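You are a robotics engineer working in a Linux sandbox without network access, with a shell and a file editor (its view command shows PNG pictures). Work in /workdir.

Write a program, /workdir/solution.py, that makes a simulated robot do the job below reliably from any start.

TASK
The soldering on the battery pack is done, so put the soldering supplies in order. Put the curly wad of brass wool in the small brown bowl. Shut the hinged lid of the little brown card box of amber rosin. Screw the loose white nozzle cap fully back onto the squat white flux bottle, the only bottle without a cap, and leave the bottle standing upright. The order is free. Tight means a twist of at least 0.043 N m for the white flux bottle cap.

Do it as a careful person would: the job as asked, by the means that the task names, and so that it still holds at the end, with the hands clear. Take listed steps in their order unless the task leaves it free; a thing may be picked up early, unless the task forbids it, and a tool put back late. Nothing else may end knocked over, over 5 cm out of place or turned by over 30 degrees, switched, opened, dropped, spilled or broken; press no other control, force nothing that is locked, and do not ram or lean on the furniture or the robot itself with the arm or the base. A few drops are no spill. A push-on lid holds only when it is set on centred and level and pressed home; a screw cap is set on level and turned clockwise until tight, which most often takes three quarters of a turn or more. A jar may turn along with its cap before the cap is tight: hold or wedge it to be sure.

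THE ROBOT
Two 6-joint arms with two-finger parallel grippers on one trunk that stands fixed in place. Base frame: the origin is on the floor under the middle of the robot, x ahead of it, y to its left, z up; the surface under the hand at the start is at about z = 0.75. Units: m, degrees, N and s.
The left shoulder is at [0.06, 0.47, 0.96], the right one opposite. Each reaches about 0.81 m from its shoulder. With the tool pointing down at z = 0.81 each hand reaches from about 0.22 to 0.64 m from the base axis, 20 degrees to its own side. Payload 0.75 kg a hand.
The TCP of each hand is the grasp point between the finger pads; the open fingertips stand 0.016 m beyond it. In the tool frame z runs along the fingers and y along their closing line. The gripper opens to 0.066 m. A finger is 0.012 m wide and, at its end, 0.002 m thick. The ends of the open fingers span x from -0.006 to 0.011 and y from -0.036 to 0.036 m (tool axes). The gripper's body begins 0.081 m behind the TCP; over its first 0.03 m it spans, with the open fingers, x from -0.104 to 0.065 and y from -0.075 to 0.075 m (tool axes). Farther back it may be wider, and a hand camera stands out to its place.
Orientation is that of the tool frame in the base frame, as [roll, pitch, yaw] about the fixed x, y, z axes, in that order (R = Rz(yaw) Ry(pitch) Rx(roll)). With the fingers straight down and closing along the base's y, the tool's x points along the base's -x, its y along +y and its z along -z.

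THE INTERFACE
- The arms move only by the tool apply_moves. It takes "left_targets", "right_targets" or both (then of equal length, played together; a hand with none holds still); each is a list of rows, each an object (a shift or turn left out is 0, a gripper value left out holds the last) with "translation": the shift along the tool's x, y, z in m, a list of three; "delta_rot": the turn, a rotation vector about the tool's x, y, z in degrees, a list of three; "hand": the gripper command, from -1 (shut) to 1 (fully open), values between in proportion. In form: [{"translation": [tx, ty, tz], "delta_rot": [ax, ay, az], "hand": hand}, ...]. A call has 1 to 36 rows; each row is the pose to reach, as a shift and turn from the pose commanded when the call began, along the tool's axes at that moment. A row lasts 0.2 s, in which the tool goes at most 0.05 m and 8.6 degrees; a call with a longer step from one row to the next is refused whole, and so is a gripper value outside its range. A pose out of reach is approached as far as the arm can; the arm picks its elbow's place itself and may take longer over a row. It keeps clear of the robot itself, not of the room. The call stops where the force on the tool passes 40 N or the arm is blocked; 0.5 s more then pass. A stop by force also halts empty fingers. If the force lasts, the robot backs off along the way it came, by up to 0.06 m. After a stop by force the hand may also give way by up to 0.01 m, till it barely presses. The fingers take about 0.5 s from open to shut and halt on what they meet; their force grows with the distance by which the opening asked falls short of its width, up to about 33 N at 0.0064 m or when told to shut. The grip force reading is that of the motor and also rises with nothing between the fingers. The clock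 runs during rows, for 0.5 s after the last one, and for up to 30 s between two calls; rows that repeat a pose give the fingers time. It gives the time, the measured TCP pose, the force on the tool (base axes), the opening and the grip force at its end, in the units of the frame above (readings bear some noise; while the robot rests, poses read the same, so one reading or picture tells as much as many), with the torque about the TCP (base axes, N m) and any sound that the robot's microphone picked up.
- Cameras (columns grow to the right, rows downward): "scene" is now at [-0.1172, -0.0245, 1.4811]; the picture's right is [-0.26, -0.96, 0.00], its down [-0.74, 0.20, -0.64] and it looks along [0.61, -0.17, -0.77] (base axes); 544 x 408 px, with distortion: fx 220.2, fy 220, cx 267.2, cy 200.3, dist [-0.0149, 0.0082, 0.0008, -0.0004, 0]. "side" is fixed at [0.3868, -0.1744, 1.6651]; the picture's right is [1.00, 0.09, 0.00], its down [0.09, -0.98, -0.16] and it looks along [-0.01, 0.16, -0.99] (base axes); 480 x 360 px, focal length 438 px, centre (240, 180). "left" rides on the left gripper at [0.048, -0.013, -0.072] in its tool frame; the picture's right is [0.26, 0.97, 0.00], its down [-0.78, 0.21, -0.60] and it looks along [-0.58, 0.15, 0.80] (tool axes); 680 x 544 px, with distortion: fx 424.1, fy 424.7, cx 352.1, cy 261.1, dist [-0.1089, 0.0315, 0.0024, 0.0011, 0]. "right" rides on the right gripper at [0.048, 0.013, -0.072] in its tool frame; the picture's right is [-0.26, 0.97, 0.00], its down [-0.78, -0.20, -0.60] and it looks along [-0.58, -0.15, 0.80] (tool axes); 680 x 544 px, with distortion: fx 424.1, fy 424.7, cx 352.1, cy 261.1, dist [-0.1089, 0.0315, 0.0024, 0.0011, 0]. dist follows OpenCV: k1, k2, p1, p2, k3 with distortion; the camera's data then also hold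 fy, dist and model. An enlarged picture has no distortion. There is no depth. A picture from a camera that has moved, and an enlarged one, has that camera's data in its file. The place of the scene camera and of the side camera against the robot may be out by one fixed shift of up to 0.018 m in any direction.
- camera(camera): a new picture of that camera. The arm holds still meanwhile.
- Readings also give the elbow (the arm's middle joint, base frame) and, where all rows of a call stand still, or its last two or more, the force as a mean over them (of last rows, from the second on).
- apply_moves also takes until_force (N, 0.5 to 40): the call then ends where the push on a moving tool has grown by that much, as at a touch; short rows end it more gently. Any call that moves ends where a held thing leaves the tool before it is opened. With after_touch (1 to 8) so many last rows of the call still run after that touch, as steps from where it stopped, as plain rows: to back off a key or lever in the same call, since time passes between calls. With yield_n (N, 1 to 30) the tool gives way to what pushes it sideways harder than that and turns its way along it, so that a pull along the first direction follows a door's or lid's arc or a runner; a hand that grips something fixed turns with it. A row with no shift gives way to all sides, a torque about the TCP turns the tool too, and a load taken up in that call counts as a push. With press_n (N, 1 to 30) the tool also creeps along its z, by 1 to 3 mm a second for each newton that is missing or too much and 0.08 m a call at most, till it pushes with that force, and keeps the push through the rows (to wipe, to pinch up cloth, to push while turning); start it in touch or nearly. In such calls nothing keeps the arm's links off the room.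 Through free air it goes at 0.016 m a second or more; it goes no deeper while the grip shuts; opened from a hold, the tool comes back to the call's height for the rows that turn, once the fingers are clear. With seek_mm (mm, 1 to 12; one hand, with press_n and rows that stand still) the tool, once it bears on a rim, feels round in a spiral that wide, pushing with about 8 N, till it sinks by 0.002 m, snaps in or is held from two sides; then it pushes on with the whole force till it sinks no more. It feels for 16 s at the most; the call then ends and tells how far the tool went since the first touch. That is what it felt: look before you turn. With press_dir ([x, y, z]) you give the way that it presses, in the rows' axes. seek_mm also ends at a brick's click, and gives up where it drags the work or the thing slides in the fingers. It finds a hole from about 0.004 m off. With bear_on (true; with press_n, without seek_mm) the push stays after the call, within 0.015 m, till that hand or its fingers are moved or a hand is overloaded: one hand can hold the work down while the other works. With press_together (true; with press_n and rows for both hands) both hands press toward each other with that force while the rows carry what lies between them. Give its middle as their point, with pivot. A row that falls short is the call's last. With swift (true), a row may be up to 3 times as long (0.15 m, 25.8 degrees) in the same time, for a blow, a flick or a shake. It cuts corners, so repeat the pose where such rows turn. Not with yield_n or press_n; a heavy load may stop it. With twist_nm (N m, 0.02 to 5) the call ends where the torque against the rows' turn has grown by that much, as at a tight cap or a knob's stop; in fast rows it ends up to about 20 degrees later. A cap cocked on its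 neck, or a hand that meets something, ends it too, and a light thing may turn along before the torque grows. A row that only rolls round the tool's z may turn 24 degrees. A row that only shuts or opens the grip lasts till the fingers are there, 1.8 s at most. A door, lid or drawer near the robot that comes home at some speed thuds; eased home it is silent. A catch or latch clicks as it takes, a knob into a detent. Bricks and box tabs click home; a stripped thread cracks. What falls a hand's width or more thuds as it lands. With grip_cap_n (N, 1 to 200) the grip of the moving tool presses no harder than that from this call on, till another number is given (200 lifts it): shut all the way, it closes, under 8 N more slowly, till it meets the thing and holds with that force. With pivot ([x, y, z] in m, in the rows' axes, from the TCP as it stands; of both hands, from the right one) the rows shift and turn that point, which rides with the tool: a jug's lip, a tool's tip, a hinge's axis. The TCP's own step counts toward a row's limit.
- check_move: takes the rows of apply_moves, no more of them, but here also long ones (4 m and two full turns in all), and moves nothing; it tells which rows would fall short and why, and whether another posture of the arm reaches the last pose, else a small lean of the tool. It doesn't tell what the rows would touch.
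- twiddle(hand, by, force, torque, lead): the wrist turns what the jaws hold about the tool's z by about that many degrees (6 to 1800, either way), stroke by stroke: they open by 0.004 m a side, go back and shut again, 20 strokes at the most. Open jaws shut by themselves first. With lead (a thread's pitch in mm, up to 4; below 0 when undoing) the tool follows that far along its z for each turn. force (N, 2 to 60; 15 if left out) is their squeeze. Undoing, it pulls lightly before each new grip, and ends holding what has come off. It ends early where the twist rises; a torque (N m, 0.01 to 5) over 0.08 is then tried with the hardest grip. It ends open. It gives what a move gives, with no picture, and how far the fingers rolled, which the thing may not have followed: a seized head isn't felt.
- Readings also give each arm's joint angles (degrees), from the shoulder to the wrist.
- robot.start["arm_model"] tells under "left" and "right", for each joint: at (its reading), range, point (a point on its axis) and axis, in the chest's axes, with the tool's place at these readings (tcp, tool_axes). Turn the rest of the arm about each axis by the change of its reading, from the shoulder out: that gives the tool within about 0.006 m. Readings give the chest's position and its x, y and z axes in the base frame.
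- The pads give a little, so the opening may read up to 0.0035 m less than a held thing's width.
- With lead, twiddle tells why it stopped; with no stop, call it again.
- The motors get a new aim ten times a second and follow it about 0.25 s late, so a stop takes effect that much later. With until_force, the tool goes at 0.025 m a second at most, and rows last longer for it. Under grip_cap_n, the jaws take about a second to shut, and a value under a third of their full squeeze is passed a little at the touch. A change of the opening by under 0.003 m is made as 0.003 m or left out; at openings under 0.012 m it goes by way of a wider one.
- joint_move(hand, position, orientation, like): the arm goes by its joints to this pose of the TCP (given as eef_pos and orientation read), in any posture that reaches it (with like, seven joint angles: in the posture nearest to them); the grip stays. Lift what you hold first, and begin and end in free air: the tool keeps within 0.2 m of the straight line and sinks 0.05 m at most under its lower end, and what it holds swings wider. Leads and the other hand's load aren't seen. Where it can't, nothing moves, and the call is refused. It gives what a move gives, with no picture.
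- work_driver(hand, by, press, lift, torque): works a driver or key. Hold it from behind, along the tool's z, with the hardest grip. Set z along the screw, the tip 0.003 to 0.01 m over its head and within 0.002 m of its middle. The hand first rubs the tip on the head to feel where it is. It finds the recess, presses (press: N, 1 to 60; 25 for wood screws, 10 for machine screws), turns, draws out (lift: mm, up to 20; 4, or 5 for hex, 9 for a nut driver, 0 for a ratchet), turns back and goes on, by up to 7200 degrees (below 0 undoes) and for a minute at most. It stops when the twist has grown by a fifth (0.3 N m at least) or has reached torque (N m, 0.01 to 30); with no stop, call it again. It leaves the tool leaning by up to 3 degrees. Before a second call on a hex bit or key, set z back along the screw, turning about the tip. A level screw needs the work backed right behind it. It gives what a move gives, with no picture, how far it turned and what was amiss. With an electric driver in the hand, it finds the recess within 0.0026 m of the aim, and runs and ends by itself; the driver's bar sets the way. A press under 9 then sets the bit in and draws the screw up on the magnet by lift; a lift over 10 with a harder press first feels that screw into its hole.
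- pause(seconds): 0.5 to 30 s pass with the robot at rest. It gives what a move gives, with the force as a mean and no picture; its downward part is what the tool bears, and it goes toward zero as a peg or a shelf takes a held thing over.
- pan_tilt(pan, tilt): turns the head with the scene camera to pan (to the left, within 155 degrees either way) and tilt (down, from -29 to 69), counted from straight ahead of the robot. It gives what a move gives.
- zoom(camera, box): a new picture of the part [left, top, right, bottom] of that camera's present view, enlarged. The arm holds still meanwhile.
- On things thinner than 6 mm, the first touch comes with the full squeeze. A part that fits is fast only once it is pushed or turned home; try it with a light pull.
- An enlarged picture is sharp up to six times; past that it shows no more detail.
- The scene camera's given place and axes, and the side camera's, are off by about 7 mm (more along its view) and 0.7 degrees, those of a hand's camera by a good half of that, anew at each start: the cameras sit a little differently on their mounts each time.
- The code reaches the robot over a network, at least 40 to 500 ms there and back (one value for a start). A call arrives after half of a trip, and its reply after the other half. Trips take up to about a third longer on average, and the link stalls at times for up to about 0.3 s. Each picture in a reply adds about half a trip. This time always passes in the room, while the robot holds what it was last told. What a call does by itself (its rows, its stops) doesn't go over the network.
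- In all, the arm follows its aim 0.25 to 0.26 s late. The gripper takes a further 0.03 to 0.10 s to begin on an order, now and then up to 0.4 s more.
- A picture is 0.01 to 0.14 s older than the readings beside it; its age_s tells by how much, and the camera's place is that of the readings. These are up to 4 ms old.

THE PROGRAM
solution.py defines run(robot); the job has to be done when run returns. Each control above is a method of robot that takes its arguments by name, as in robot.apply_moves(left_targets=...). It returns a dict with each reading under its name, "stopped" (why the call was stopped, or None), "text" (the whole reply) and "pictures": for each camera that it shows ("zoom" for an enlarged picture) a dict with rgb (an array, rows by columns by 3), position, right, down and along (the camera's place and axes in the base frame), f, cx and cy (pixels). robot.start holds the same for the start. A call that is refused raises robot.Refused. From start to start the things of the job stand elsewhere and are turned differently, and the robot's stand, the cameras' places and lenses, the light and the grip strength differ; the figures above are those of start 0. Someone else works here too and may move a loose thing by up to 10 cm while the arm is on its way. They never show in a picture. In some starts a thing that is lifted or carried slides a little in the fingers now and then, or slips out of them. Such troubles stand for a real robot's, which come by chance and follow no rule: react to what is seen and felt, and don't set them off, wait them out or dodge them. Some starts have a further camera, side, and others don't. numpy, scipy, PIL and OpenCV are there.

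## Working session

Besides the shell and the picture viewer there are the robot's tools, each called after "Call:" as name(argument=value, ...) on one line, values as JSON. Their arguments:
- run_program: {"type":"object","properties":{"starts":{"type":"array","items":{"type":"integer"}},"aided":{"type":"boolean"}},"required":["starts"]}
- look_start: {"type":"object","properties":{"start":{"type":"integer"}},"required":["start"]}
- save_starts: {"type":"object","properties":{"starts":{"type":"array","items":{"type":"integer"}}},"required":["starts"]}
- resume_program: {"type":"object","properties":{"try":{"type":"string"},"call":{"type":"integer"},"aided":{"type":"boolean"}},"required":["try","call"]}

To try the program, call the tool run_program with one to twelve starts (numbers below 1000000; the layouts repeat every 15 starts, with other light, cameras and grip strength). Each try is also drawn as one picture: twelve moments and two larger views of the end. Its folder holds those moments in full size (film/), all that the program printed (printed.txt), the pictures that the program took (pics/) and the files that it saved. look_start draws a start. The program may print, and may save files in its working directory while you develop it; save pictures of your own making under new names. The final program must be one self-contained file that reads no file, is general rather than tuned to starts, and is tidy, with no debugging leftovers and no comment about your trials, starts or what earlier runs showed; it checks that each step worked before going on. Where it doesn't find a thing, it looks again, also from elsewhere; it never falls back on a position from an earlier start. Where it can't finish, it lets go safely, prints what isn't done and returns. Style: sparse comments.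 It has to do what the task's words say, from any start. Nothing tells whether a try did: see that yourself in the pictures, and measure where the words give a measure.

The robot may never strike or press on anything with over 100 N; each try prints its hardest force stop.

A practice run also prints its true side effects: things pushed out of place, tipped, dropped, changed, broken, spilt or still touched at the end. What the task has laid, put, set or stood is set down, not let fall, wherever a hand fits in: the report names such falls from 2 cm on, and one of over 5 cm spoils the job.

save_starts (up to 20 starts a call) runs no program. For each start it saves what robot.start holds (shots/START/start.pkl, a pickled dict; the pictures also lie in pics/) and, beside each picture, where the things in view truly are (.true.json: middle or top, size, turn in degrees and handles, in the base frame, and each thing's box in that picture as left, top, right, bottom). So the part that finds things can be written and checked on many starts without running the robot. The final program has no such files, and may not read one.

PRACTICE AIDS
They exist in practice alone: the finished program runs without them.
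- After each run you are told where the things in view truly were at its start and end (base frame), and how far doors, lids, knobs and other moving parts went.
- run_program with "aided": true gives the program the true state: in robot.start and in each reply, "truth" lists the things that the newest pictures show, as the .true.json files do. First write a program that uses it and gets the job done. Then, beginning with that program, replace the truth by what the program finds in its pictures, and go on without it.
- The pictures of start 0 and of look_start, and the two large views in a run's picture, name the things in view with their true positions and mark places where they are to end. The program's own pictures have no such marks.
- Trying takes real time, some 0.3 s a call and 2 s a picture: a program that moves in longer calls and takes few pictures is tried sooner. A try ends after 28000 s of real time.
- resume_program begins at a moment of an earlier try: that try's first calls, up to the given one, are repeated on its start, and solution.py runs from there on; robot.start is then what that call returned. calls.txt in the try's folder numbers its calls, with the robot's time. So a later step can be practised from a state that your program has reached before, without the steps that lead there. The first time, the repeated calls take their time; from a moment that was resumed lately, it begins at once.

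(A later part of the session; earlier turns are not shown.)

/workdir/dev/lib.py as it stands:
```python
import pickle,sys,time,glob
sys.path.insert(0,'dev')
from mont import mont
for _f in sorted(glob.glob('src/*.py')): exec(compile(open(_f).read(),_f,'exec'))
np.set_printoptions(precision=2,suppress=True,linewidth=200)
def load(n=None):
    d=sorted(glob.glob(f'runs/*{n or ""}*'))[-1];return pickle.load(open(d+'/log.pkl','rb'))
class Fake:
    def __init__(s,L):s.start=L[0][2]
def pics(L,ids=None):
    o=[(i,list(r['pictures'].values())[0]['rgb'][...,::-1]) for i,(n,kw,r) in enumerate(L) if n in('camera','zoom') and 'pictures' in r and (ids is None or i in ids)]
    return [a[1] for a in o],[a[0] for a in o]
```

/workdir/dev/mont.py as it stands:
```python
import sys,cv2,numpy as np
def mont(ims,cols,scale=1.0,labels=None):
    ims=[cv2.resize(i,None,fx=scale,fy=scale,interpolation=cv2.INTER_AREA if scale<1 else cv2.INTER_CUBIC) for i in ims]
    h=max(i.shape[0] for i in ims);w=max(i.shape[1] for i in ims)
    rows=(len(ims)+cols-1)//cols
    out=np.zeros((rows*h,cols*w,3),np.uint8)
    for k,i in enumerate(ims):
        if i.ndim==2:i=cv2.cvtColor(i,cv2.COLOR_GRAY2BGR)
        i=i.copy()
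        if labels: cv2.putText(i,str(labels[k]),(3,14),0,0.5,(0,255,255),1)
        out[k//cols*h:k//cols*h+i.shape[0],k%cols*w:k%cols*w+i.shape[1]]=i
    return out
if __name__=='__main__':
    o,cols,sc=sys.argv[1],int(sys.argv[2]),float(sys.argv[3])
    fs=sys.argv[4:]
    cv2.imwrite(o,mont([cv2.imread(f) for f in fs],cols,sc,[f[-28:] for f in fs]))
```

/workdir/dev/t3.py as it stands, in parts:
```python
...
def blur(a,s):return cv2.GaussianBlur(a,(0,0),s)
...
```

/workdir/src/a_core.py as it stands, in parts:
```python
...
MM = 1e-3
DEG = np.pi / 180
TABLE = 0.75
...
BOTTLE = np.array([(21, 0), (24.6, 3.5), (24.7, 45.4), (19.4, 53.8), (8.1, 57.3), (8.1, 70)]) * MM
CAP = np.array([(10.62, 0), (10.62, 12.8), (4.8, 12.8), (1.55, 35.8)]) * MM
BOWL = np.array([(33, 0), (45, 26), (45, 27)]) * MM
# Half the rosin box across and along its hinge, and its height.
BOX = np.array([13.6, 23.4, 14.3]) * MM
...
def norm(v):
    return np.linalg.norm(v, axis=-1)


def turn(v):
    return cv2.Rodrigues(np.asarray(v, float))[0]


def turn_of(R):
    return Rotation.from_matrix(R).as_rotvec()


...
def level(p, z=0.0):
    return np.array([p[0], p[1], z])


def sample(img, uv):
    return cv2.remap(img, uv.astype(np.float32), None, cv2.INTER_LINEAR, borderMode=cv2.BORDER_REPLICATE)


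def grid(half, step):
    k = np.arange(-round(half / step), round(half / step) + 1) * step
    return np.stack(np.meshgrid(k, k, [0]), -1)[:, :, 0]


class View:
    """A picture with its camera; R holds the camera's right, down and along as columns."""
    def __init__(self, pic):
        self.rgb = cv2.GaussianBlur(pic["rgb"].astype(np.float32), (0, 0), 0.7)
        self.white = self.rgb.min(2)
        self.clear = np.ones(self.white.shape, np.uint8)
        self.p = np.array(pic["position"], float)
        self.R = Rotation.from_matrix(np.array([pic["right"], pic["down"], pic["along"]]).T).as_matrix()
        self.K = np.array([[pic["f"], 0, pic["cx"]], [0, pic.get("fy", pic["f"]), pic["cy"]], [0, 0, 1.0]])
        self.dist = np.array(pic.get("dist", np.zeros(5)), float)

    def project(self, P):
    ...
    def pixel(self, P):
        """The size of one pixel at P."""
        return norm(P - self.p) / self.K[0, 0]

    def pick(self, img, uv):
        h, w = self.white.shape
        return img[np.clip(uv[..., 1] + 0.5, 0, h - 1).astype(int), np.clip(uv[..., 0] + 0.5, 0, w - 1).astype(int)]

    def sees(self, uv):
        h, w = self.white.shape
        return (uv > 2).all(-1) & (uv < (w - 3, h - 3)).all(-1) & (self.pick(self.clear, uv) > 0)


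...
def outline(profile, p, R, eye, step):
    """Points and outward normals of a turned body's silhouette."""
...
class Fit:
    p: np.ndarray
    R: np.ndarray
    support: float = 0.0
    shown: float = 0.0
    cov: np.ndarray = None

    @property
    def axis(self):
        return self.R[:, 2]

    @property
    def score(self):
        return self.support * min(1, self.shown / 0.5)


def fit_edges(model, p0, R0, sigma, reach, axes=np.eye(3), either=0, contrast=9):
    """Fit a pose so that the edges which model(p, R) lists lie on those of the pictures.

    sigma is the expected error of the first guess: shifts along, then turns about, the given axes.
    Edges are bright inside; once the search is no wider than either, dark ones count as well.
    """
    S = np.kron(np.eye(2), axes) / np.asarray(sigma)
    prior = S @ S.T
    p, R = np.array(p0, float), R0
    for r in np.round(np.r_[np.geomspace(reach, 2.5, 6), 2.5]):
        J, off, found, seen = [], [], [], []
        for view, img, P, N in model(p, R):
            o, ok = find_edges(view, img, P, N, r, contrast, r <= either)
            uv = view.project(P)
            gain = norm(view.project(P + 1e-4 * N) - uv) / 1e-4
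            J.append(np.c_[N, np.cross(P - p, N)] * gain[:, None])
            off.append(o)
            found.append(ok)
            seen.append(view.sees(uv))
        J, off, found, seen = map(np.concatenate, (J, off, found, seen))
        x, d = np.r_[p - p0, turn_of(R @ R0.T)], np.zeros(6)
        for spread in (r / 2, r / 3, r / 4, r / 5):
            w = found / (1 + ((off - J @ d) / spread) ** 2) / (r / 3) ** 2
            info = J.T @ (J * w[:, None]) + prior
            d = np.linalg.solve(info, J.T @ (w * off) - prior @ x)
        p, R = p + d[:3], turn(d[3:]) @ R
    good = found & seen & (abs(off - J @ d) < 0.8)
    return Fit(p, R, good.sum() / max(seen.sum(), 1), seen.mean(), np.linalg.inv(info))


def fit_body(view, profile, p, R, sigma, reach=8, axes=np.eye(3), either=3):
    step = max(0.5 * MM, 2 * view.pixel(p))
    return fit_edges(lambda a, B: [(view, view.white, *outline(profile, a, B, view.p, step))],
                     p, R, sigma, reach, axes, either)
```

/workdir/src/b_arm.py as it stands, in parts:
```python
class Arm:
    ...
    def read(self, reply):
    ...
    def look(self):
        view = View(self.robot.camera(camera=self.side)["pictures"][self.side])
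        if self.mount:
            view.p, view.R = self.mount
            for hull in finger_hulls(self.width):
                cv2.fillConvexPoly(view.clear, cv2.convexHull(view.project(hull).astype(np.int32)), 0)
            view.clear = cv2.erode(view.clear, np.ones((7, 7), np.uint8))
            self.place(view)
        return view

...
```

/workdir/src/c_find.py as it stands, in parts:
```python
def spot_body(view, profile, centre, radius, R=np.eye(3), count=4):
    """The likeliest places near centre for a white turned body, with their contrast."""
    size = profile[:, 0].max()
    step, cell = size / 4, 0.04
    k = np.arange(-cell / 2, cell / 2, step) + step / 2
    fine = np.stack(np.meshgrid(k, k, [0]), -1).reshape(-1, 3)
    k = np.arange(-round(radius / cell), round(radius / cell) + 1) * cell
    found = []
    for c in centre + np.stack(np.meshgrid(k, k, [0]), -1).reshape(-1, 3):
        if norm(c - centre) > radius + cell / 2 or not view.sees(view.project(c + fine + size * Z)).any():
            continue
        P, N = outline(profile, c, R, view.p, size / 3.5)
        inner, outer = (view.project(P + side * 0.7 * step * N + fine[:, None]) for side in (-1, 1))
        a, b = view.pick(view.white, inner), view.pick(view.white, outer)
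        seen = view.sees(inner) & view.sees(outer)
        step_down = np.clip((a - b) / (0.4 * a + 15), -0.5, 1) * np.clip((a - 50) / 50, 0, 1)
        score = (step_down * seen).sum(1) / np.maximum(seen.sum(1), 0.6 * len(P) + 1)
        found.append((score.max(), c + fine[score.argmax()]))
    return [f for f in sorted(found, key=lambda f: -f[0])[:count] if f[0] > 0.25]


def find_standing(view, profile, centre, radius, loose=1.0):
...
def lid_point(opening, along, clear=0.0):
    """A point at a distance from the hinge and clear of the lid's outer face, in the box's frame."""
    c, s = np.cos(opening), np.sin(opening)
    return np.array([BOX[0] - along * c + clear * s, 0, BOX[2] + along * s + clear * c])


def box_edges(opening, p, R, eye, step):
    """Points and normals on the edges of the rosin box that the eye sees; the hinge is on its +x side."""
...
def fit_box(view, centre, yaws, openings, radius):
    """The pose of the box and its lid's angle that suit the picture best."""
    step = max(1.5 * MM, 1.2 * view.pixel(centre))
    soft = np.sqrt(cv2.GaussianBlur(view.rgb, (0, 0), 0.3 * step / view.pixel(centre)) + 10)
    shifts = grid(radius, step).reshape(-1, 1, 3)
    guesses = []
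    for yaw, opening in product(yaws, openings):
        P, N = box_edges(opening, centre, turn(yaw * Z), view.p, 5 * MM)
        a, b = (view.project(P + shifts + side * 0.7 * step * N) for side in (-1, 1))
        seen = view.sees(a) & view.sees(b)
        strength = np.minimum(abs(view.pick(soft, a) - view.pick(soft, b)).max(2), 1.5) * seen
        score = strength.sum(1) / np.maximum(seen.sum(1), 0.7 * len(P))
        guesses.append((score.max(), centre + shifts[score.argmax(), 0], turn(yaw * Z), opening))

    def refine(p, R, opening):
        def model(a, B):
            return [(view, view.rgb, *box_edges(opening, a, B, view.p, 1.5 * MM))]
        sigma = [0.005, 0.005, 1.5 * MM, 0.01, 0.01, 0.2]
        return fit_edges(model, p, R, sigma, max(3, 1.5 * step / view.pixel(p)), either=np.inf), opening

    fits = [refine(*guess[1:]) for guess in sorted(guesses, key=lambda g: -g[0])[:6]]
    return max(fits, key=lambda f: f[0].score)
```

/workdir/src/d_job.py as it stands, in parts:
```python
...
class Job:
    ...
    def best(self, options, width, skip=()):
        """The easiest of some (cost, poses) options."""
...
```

View /workdir/view/a.png

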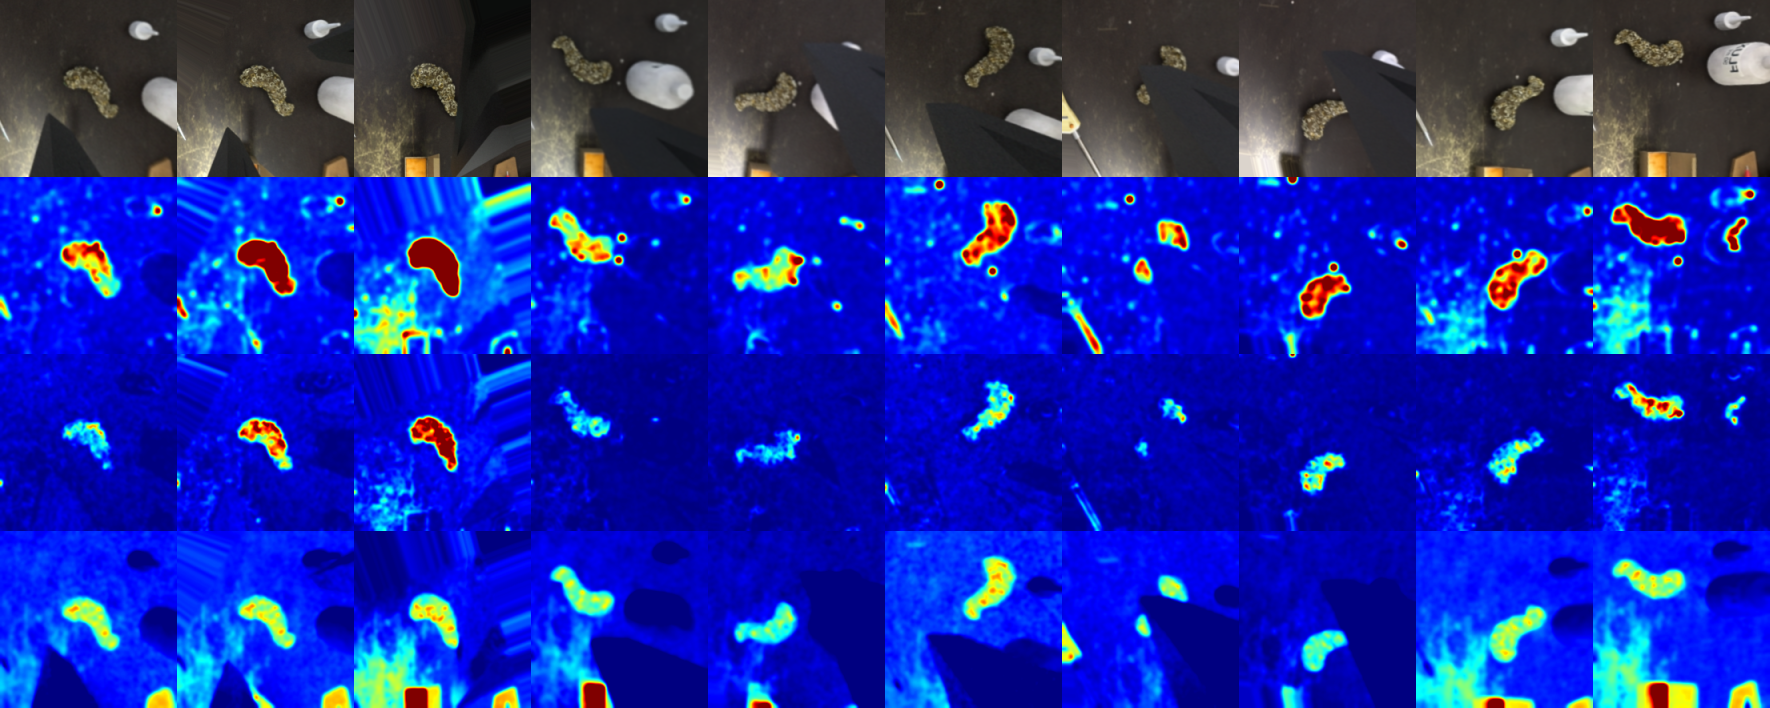

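```bash
cd /workdir; python3 - <<'E'
s=open('/workdir/src/a_core.py').read()
s=s.replace('''def grid(half''','''def blur(img, sigma):
    return cv2.GaussianBlur(img, (0, 0), sigma)


def grid(half''')
s=s.replace('''        self.rgb = cv2.GaussianBlur(pic["rgb"].astype(np.float32), (0, 0), 0.7)
        self.white = self.rgb.min(2)
''','''        self.rgb = blur(pic["rgb"].astype(np.float32), 0.7)
        self.white = self.rgb.min(2)
        r, g, _ = cv2.split(blur(self.rgb, 0.7))
        red = 900 * (r - g) / (r + g + 20)
        self.red = np.clip(red - np.median(red), 0, 255)
''')
s=s.replace('''    def sees(self, uv):''','''    def from_above(self, centre, radius, z):
        """The plane at height z in 1 mm cells: their places, colours and whether they are seen."""
        P = grid(radius, MM) + level(centre, z)
        uv = self.project(P)
        return P, sample(self.rgb, uv), self.sees(uv)

    def tone(self, profile):
        return self.red if profile is BOWL else self.white

    def sees(self, uv):''')
s=s.replace("[(view, view.white, *outline","[(view, view.tone(profile), *outline")
s=s.replace("    shown: float = 0.0\n","    shown: float = 0.0\n    count: int = 0\n").replace("seen.mean(), np.linalg.inv(info))","seen.mean(), seen.sum(), np.linalg.inv(info))")
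open('/workdir/src/a_core.py','w').write(s)
s=open('/workdir/src/c_find.py').read()
s=s.replace('''    k = np.arange(-cell / 2, cell / 2, step) + step / 2
    fine = np.stack(np.meshgrid(k, k, [0]), -1).reshape(-1, 3)
    k = np.arange(-round(radius / cell), round(radius / cell) + 1) * cell
    found = []
    for c in centre + np.stack(np.meshgrid(k, k, [0]), -1).reshape(-1, 3):''','''    fine, img, found = grid(cell / 2, step).reshape(-1, 3), view.tone(profile), []
    for c in centre + grid(radius, cell).reshape(-1, 3):''').replace("view.pick(view.white, inner), view.pick(view.white, outer)","view.pick(img, inner), view.pick(img, outer)").replace("for a white turned body","for a turned body")
s=s.replace("np.sqrt(cv2.GaussianBlur(view.rgb, (0, 0), 0.3 * step / view.pixel(centre)) + 10)","np.sqrt(blur(view.rgb, 0.3 * step / view.pixel(centre)) + 10)")
s=s.replace('''        strength = np.minimum(abs(view.pick(soft, a) - view.pick(soft, b)).max(2), 1.5) * seen
        score = strength.sum(1) / np.maximum(seen.sum(1), 0.7 * len(P))
''','''        score = ((np.minimum(abs(view.pick(soft, a) - view.pick(soft, b)).max(2), 1.5) - 0.6) * seen).sum(1)
''').replace("key=lambda f: f[0].score)\n","key=lambda f: (f[0].support - 0.5) * f[0].count)\n")
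s+='''

def patches(mask, trim):
    count, labels = cv2.connectedComponents(cv2.morphologyEx(
        mask.astype(np.uint8), cv2.MORPH_OPEN, cv2.getStructuringElement(cv2.MORPH_ELLIPSE, (trim, trim))))
    return [labels == k for k in range(1, count)]


def amber(rgb):
    r, g, b = cv2.split(blur(rgb, 1))
    return (r > 110) & (g > 0.42 * r) & (g < 0.93 * r) & (b < 0.55 * g)


def find_open_box(view, centre, radius):
    P, rgb, seen = view.from_above(centre, radius + 0.03, TABLE + BOX[2])
    fits = []
    for patch in patches(amber(rgb) & seen, 9):
        middle, sides, degrees = cv2.minAreaRect(P[patch][:, :2].astype(np.float32))
        if 0.025 < max(sides) < 0.065:
            yaws = np.radians(degrees + np.add.outer((0, 90, 180, 270), (-6, 0, 6)).ravel())
            fits.append(fit_box(view, level(middle, TABLE), yaws, np.radians([70, 90, 110, 130]), 0.009))
    fit, opening = max(fits, key=lambda f: f[0].score, default=(None, 0))
    return (fit, opening) if fit and fit.score > 0.55 else None


def find_wool(view, centre, radius, z=TABLE + 0.008):
    """The points that the wool covers: a patch of its size, both yellow and finely curled."""
    P, rgb, seen = view.from_above(centre, radius + 0.045, z)
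    if seen.mean() < 0.02:
        return None
    grey, soft = rgb.mean(2), blur(rgb, 1.5)
    curl = blur(np.minimum(abs(grey - cv2.medianBlur(grey, 5)) / (blur(grey, 3) + 10), 0.3), 2.5)
    yellow = (soft[..., 1] - soft[..., 2] - 0.5 * abs(soft[..., 0] - 1.1 * soft[..., 1])) / (soft.mean(2) + 10)
    brass = np.sqrt(curl * np.clip(yellow - np.median(yellow[seen]), 0, 0.17)) * seen
    peak = blur(brass, 5).max()
    rim = cv2.dilate(1 - seen.astype(np.uint8), np.ones((5, 5))) > 0
    found = []
    for share in (0.5, 0.65, 0.8):
        for patch in patches(brass > max(share * peak, 0.03), 7):
            reach = cv2.minEnclosingCircle(P[patch][:, :2].astype(np.float32))[1]
            if 750 < patch.sum() < 2600 and 0.026 < reach < 0.048 and (patch & rim).sum() < 25:
                found.append((np.percentile(brass[patch], 80) * (1 - share / 3), P[patch]))
    return max(found, key=lambda f: f[0], default=(0, None))[1]


def free_room(view, centre, radius):
    """Places on the table, and how far each is from anything that lies there."""
    P, rgb, seen = view.from_above(centre, radius, TABLE)
    plain = blur(np.log(cv2.medianBlur(rgb.astype(np.uint8), 7) + 15.0), 1.5)
    slope = np.hypot(*np.gradient(plain, axis=(0, 1))).max(2)
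    return P, cv2.distanceTransform((seen & (slope < 0.06)).astype(np.uint8), cv2.DIST_L2, 5) * MM
'''
open('/workdir/src/c_find.py','w').write(s)
E
cat > dev/t4.py <<'E'
exec(open('dev/lib.py').read())
L=load('015');V=[(f'15_{i}',L[i][2]['pictures']['right']) for i in(12,19,22,25,29)]
for s in(2,5,8,9):
    S=pickle.load(open(f'shots/{s}/start.pkl','rb'));V.append((s,S['pictures']['right']))
for r in('003_start1','003_start7','003_start3'):V.append((r,load(r)[4][2]['pictures']['zoom']))
ims=[];c=np.array([.5,-.1,.75])
for n,p in V:
    v=View(p);im=p['rgb'][...,::-1].copy();t=[time.time()]
    def dr(P,col):
        for u in v.project(P):cv2.circle(im,tuple((u+.5).astype(int).tolist()),0,col,-1)
    P,room=free_room(v,c,.25);dr(P[::4,::4][room[::4,::4]>.03],(255,0,0));t.append(time.time())
    w=find_wool(v,c,.25);t.append(time.time());o=[]
    if w is not None:dr(w[::3],(0,0,255));o.append(('wool',len(w),cv2.minEnclosingCircle(w[:,:2].astype(np.float32))[1]//MM))
    b=find_open_box(v,c,.25);t.append(time.time())
    if b:dr(box_edges(b[1],b[0].p,b[0].R,v.p,MM)[0],(0,255,0));o.append(('box',round(b[0].score,2),int(turn_of(b[0].R)[2]/DEG),int(b[1]/DEG)))
    for k,pr in(('bowl',BOWL),('bottle',BOTTLE),('cap',CAP)):
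        f=find_standing(v,pr,c,.25,6);t.append(time.time())
        if f:dr(outline(pr,f.p,f.R,v.p,MM)[0],(255,255,0));o.append((k,round(f.score,2),int(f.p[2]/MM)))
    print(n,*[' '.join(map(str,a)) for a in o],np.diff(t),sep=' | ');ims.append(im)
cv2.imwrite('view/a.png',mont(ims,4,.66,[n for n,p in V]))
E
python3 dev/t4.py
```

```text
15_12 | wool 2319 42.0 | bowl 0.99 754 | bottle 1.0 754 | cap 1.0 755 | [0.1  0.09 0.04 0.17 0.26 0.33]
15_19 | [0.08 0.08 0.24 0.19 0.19 0.22]
15_22 | wool 2227 41.0 | bottle 1.0 752 | cap 0.96 752 | [0.07 0.08 0.23 0.13 0.2  0.25]
15_25 | box 0.79 -179 130 | [0.07 0.07 0.28 0.13 0.18 0.2 ]
15_29 | wool 2177 39.0 | box 0.75 0 110 | [0.07 0.09 0.21 0.09 0.16 0.17]
2 | wool 2363 44.0 | box 0.57 -178 110 | bowl 0.93 761 | bottle 1.0 753 | cap 1.0 754 | [0.08 0.1  0.24 0.16 0.25 0.35]
5 | wool 2455 42.0 | bowl 0.83 758 | [0.08 0.08 0.04 0.14 0.21 0.29]
8 | wool 2592 43.0 | bowl 0.78 761 | cap 1.0 756 | [0.08 0.09 0.04 0.16 0.24 0.35]
9 | box 0.55 -111 130 | bowl 0.99 748 | cap 1.0 746 | [0.08 0.09 0.24 0.16 0.25 0.35]
003_start1 | wool 2437 42.0 | box 0.7 -177 90 | bowl 0.98 769 | bottle 1.0 756 | cap 1.0 755 | [0.08 0.1  0.25 0.19 0.27 0.38]
003_start7 | wool 2396 45.0 | box 0.7 -178 90 | bowl 0.8 744 | bottle 1.0 757 | cap 1.0 753 | [0.08 0.09 0.25 0.17 0.27 0.39]
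003_start3 | wool 2496 45.0 | bowl 0.97 782 | bottle 1.0 768 | cap 1.0 760 | [0.08 0.1  0.04 0.17 0.26 0.37]
```

View /workdir/view/a.png

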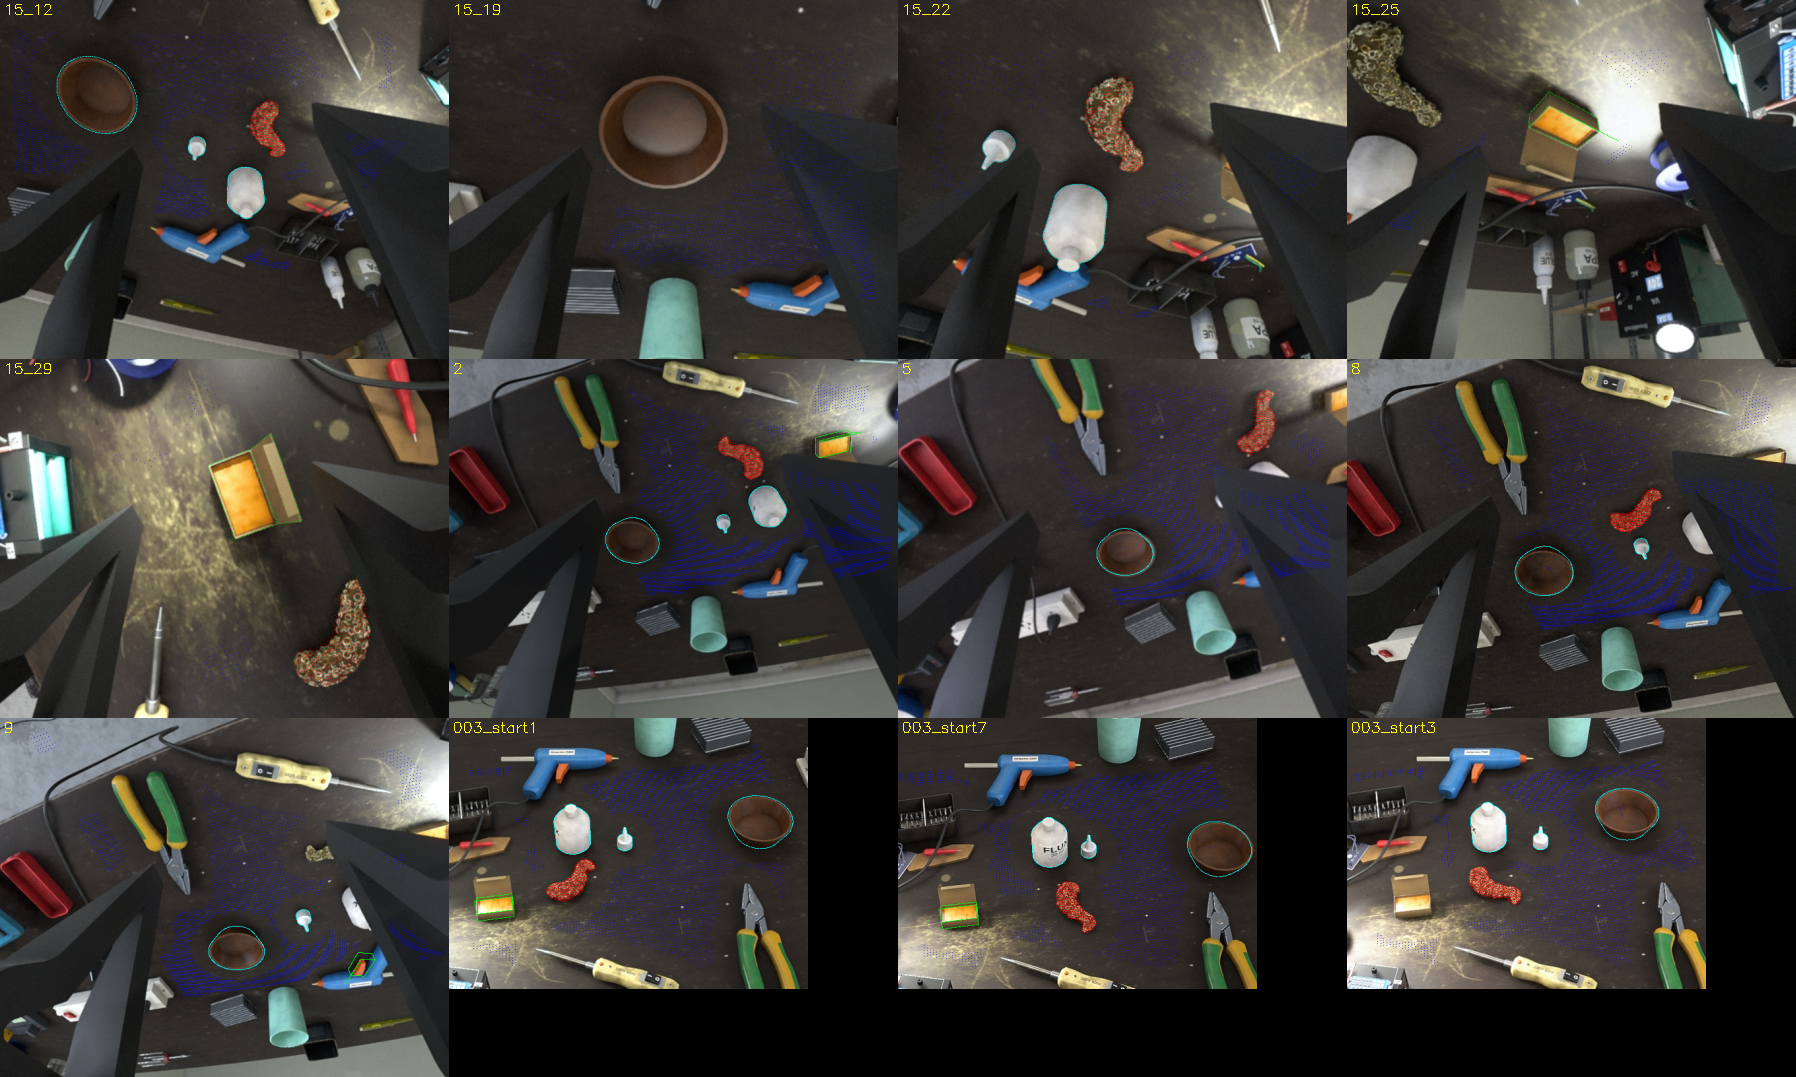

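```bash
cd /workdir; python3 - <<'E'
s=open('/workdir/src/a_core.py').read()
s=s.replace('''        r, g, _ = cv2.split(blur(self.rgb, 0.7))
        red = 900 * (r - g) / (r + g + 20)
        self.red = np.clip(red - np.median(red), 0, 255)
''','').replace('''    def tone(self, profile):
        return self.red if profile is BOWL else self.white

''','').replace("view.tone(profile)","view.white")
s=s.replace("BOWL = np.array([(33, 0), (45, 26), (45, 27)]) * MM\n","NECK, SEATED, HOME = 0.07, 0.063, 0.059  # heights of the cap's rim on the bottle\n")
s=s.replace('''    def sees(self, uv):''','''    def cover(self, P):
        """The pixels behind the convex hull of some points."""
        hull = cv2.convexHull(np.round(self.project(P)).astype(np.int32))
        return cv2.fillConvexPoly(np.zeros_like(self.clear), hull, 1)

    def hide(self, P):
        self.clear &= 1 - cv2.dilate(self.cover(P), np.ones((7, 7), np.uint8))

    def sees(self, uv):''')
open('/workdir/src/a_core.py','w').write(s)
s=open('/workdir/src/b_arm.py').read()
s=s.replace('''                cv2.fillConvexPoly(view.clear, cv2.convexHull(view.project(hull).astype(np.int32)), 0)
            view.clear = cv2.erode(view.clear, np.ones((7, 7), np.uint8))
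''','''                view.hide(hull)
''')
open('/workdir/src/b_arm.py','w').write(s)
s=open('/workdir/src/c_find.py').read()
s=s.replace("fine, img, found = grid(cell / 2, step).reshape(-1, 3), view.tone(profile), []","fine, found = grid(cell / 2, step).reshape(-1, 3), []").replace("view.pick(img, inner), view.pick(img, outer)","view.pick(view.white, inner), view.pick(view.white, outer)")
a=s.index('def amber');b=s.index('def find_wool')
s=s[:a]+'''def amber(rgb):
    r, g, b = cv2.split(blur(rgb, 1))
    return (r > 110) & (g > 0.45 * r) & (g < 0.93 * r) & (b < 0.55 * g) | (r > 235) & (b < 0.75 * g)


def lid_shown(view, p, R, opening):
    """The card-coloured area, less the rest, that a lid at this angle would cover beside the box."""
    def cover(*section):
        return view.cover(np.array([a + side * BOX[1] * Y for a in section for side in (-1, 1)]) @ R.T + p)

    brim, flap = lid_point(opening, 2 * BOX[0]), lid_point(opening, 2 * BOX[0], -0.007)
    lid = cover(lid_point(0, 0), brim) | cover(brim, flap)
    body = cover(*(BOX * (x, 0, z) for x in (-1, 1) for z in (0, 1)))
    r, g, b = view.rgb[lid & view.clear > body].T
    return (2.0 * ((g > 0.55 * r) & (g < 0.92 * r) & (b < 0.82 * g)) - 1).sum() * view.pixel(p) ** 2


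def find_open_box(view, centre, radius):
    P, rgb, seen = view.from_above(centre, radius + 0.03, TABLE + BOX[2])
    found = []
    for patch in patches(amber(rgb) & seen, 9):
        middle, sides, degrees = cv2.minAreaRect(P[patch][:, :2].astype(np.float32))
        if 0.025 < max(sides) < 0.07:
            body = fit_box(view, level(middle, TABLE), np.radians(degrees + np.r_[-7, 0, 7, 83, 90, 97]), [0], 0.015)
            lids = [(lid_shown(view, body.p, R, opening), np.arctan2(R[1, 0], R[0, 0]), opening)
                    for R in (body.R, body.R @ turn(np.pi * Z)) for opening in np.radians(np.arange(70, 141, 10))]
            area, yaw, opening = max(lids)
            if area > 120 * MM ** 2:
                found.append(fit_box(view, level(body.p, TABLE), [yaw], [opening], 0.006))
    return max((fit for fit in found if fit.score > 0.6), key=lambda fit: fit.score, default=None)


def find_bowl(view, centre, radius):
    """The middle of a ring of the bowl's size that is red-brown within and not without."""
    P, rgb, seen = view.from_above(centre, radius + 0.06, TABLE + 0.027)
    r, g, b = cv2.split(blur(rgb, 1))
    red = (r - g) / (r + g + 20)
    brown = np.clip((red - np.percentile(red, 35)) / 0.1, 0, 1) * (red < 0.36) * (g - b < 1.1 * (r - g)) * seen
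    distance = norm(grid(0.055, MM))
    shares = []
    for near, far in ((0.036, 0.045), (0.046, 0.055)):
        ring = (distance > near) & (distance < far)
        total, shown = (cv2.filter2D(a.astype(np.float32), -1, ring / ring.sum()) for a in (brown, seen))
        shares.append(total / np.maximum(shown, 0.5))
    score = (shares[0] - shares[1]) * (norm(P - level(centre, TABLE + 0.027)) < radius)
    return level(P.reshape(-1, 3)[score.argmax()], TABLE) if score.max() > 0.45 else None


'''+s[b:]
s=s.replace("either=np.inf), opening","either=np.inf)").replace("key=lambda f: (f[0].support - 0.5) * f[0].count)","key=lambda fit: (fit.support - 0.5) * fit.count)").replace('''"""The pose of the box and its lid's angle that suit the picture best."""''','''"""The pose of the box that suits the picture best, of these headings and lid angles."""''')
s=s.replace("for share in (0.5, 0.65, 0.8):","for share in (0.62, 0.72, 0.82):").replace("750 < patch.sum() < 2600","850 < patch.sum() < 2900")
open('/workdir/src/c_find.py','w').write(s)
s=open('/workdir/dev/t4.py').read()
a=s.index("    if b:dr");b=s.index("    for k,pr in")
s=s[:a]+'''    if b:dr(box_edges(110*DEG,b.p,b.R,v.p,MM)[0],(0,255,0));o.append(('box',round(b.score,2),int(turn_of(b.R)[2]/DEG),int(lid_shown(v,b.p,b.R,110*DEG)/MM**2)))
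    b=find_bowl(v,c,.25);t.append(time.time())
    if b is not None:o.append(('bowl',b/MM))
'''+s[b:].replace("('bowl',BOWL),","")
open('/workdir/dev/t4.py','w').write(s)
E
python3 dev/t4.py
```

```text
15_12 | wool 2136 41.0 | bowl [ 519. -242.  750.] | bottle 1.0 754 | cap 1.0 755 | [0.15 0.13 0.06 0.22 0.35 0.41]
15_19 | bowl [ 519. -246.  750.] | [0.08 0.08 0.04 0.18 0.19 0.28]
15_22 | wool 2076 40.0 | bottle 1.0 752 | cap 0.96 752 | [0.07 0.08 0.04 0.18 0.22 0.31]
15_25 | [0.07 0.07 0.17 0.18 0.21 0.21]
15_29 | wool 2049 38.0 | box 0.67 0 728 | [0.07 0.08 0.15 0.17 0.16 0.16]
2 | wool 2192 43.0 | bottle 1.0 753 | cap 1.0 754 | [0.08 0.08 0.17 0.17 0.27 0.4 ]
5 | wool 2256 42.0 | [0.09 0.08 0.04 0.18 0.22 0.31]
8 | wool 2425 42.0 | cap 1.0 756 | [0.08 0.08 0.04 0.17 0.25 0.36]
9 | bowl [ 612. -207.  750.] | cap 1.0 746 | [0.08 0.09 0.15 0.18 0.27 0.37]
003_start1 | wool 2274 41.0 | box 0.61 1 1205 | bowl [ 558. -301.  750.] | bottle 1.0 756 | cap 1.0 755 | [0.08 0.09 0.17 0.18 0.28 0.39]
003_start7 | wool 2230 44.0 | box 0.63 1 1194 | bowl [ 504. -306.  750.] | bottle 1.0 757 | cap 1.0 753 | [0.08 0.08 0.28 0.19 0.27 0.37]
003_start3 | wool 2333 44.0 | bowl [ 581. -267.  750.] | bottle 1.0 768 | cap 1.0 760 | [0.08 0.08 0.16 0.17 0.27 0.38]
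```

```bash
cd /workdir; ls; ls src dev; wc -l src/*
```

```text
__pycache__
dev
pics
runs
shots
solution.py
src
start0
view
dev:
ba0.py
ba1.py
base0.py
build.sh
e1.py
e2.py
e3.py
e4.py
e5.py
e6.py
e7.py
e8.py
err1.pkl
err1.py
err2.py
fing.pkl
fing0.py
fr0.py
fr1.py
id1.py
id2.py
kin0.py
lib.py
logger.py
mont.py
show.py
state.py
state.sh
t1.py
t2.py
t3.py
t4.py
v0.py
vis0.py
x_common.py

src:
a_core.py
b_arm.py
c_find.py
d_job.py
  238 src/a_core.py
  259 src/b_arm.py
  163 src/c_find.py
  190 src/d_job.py
  850 total
```

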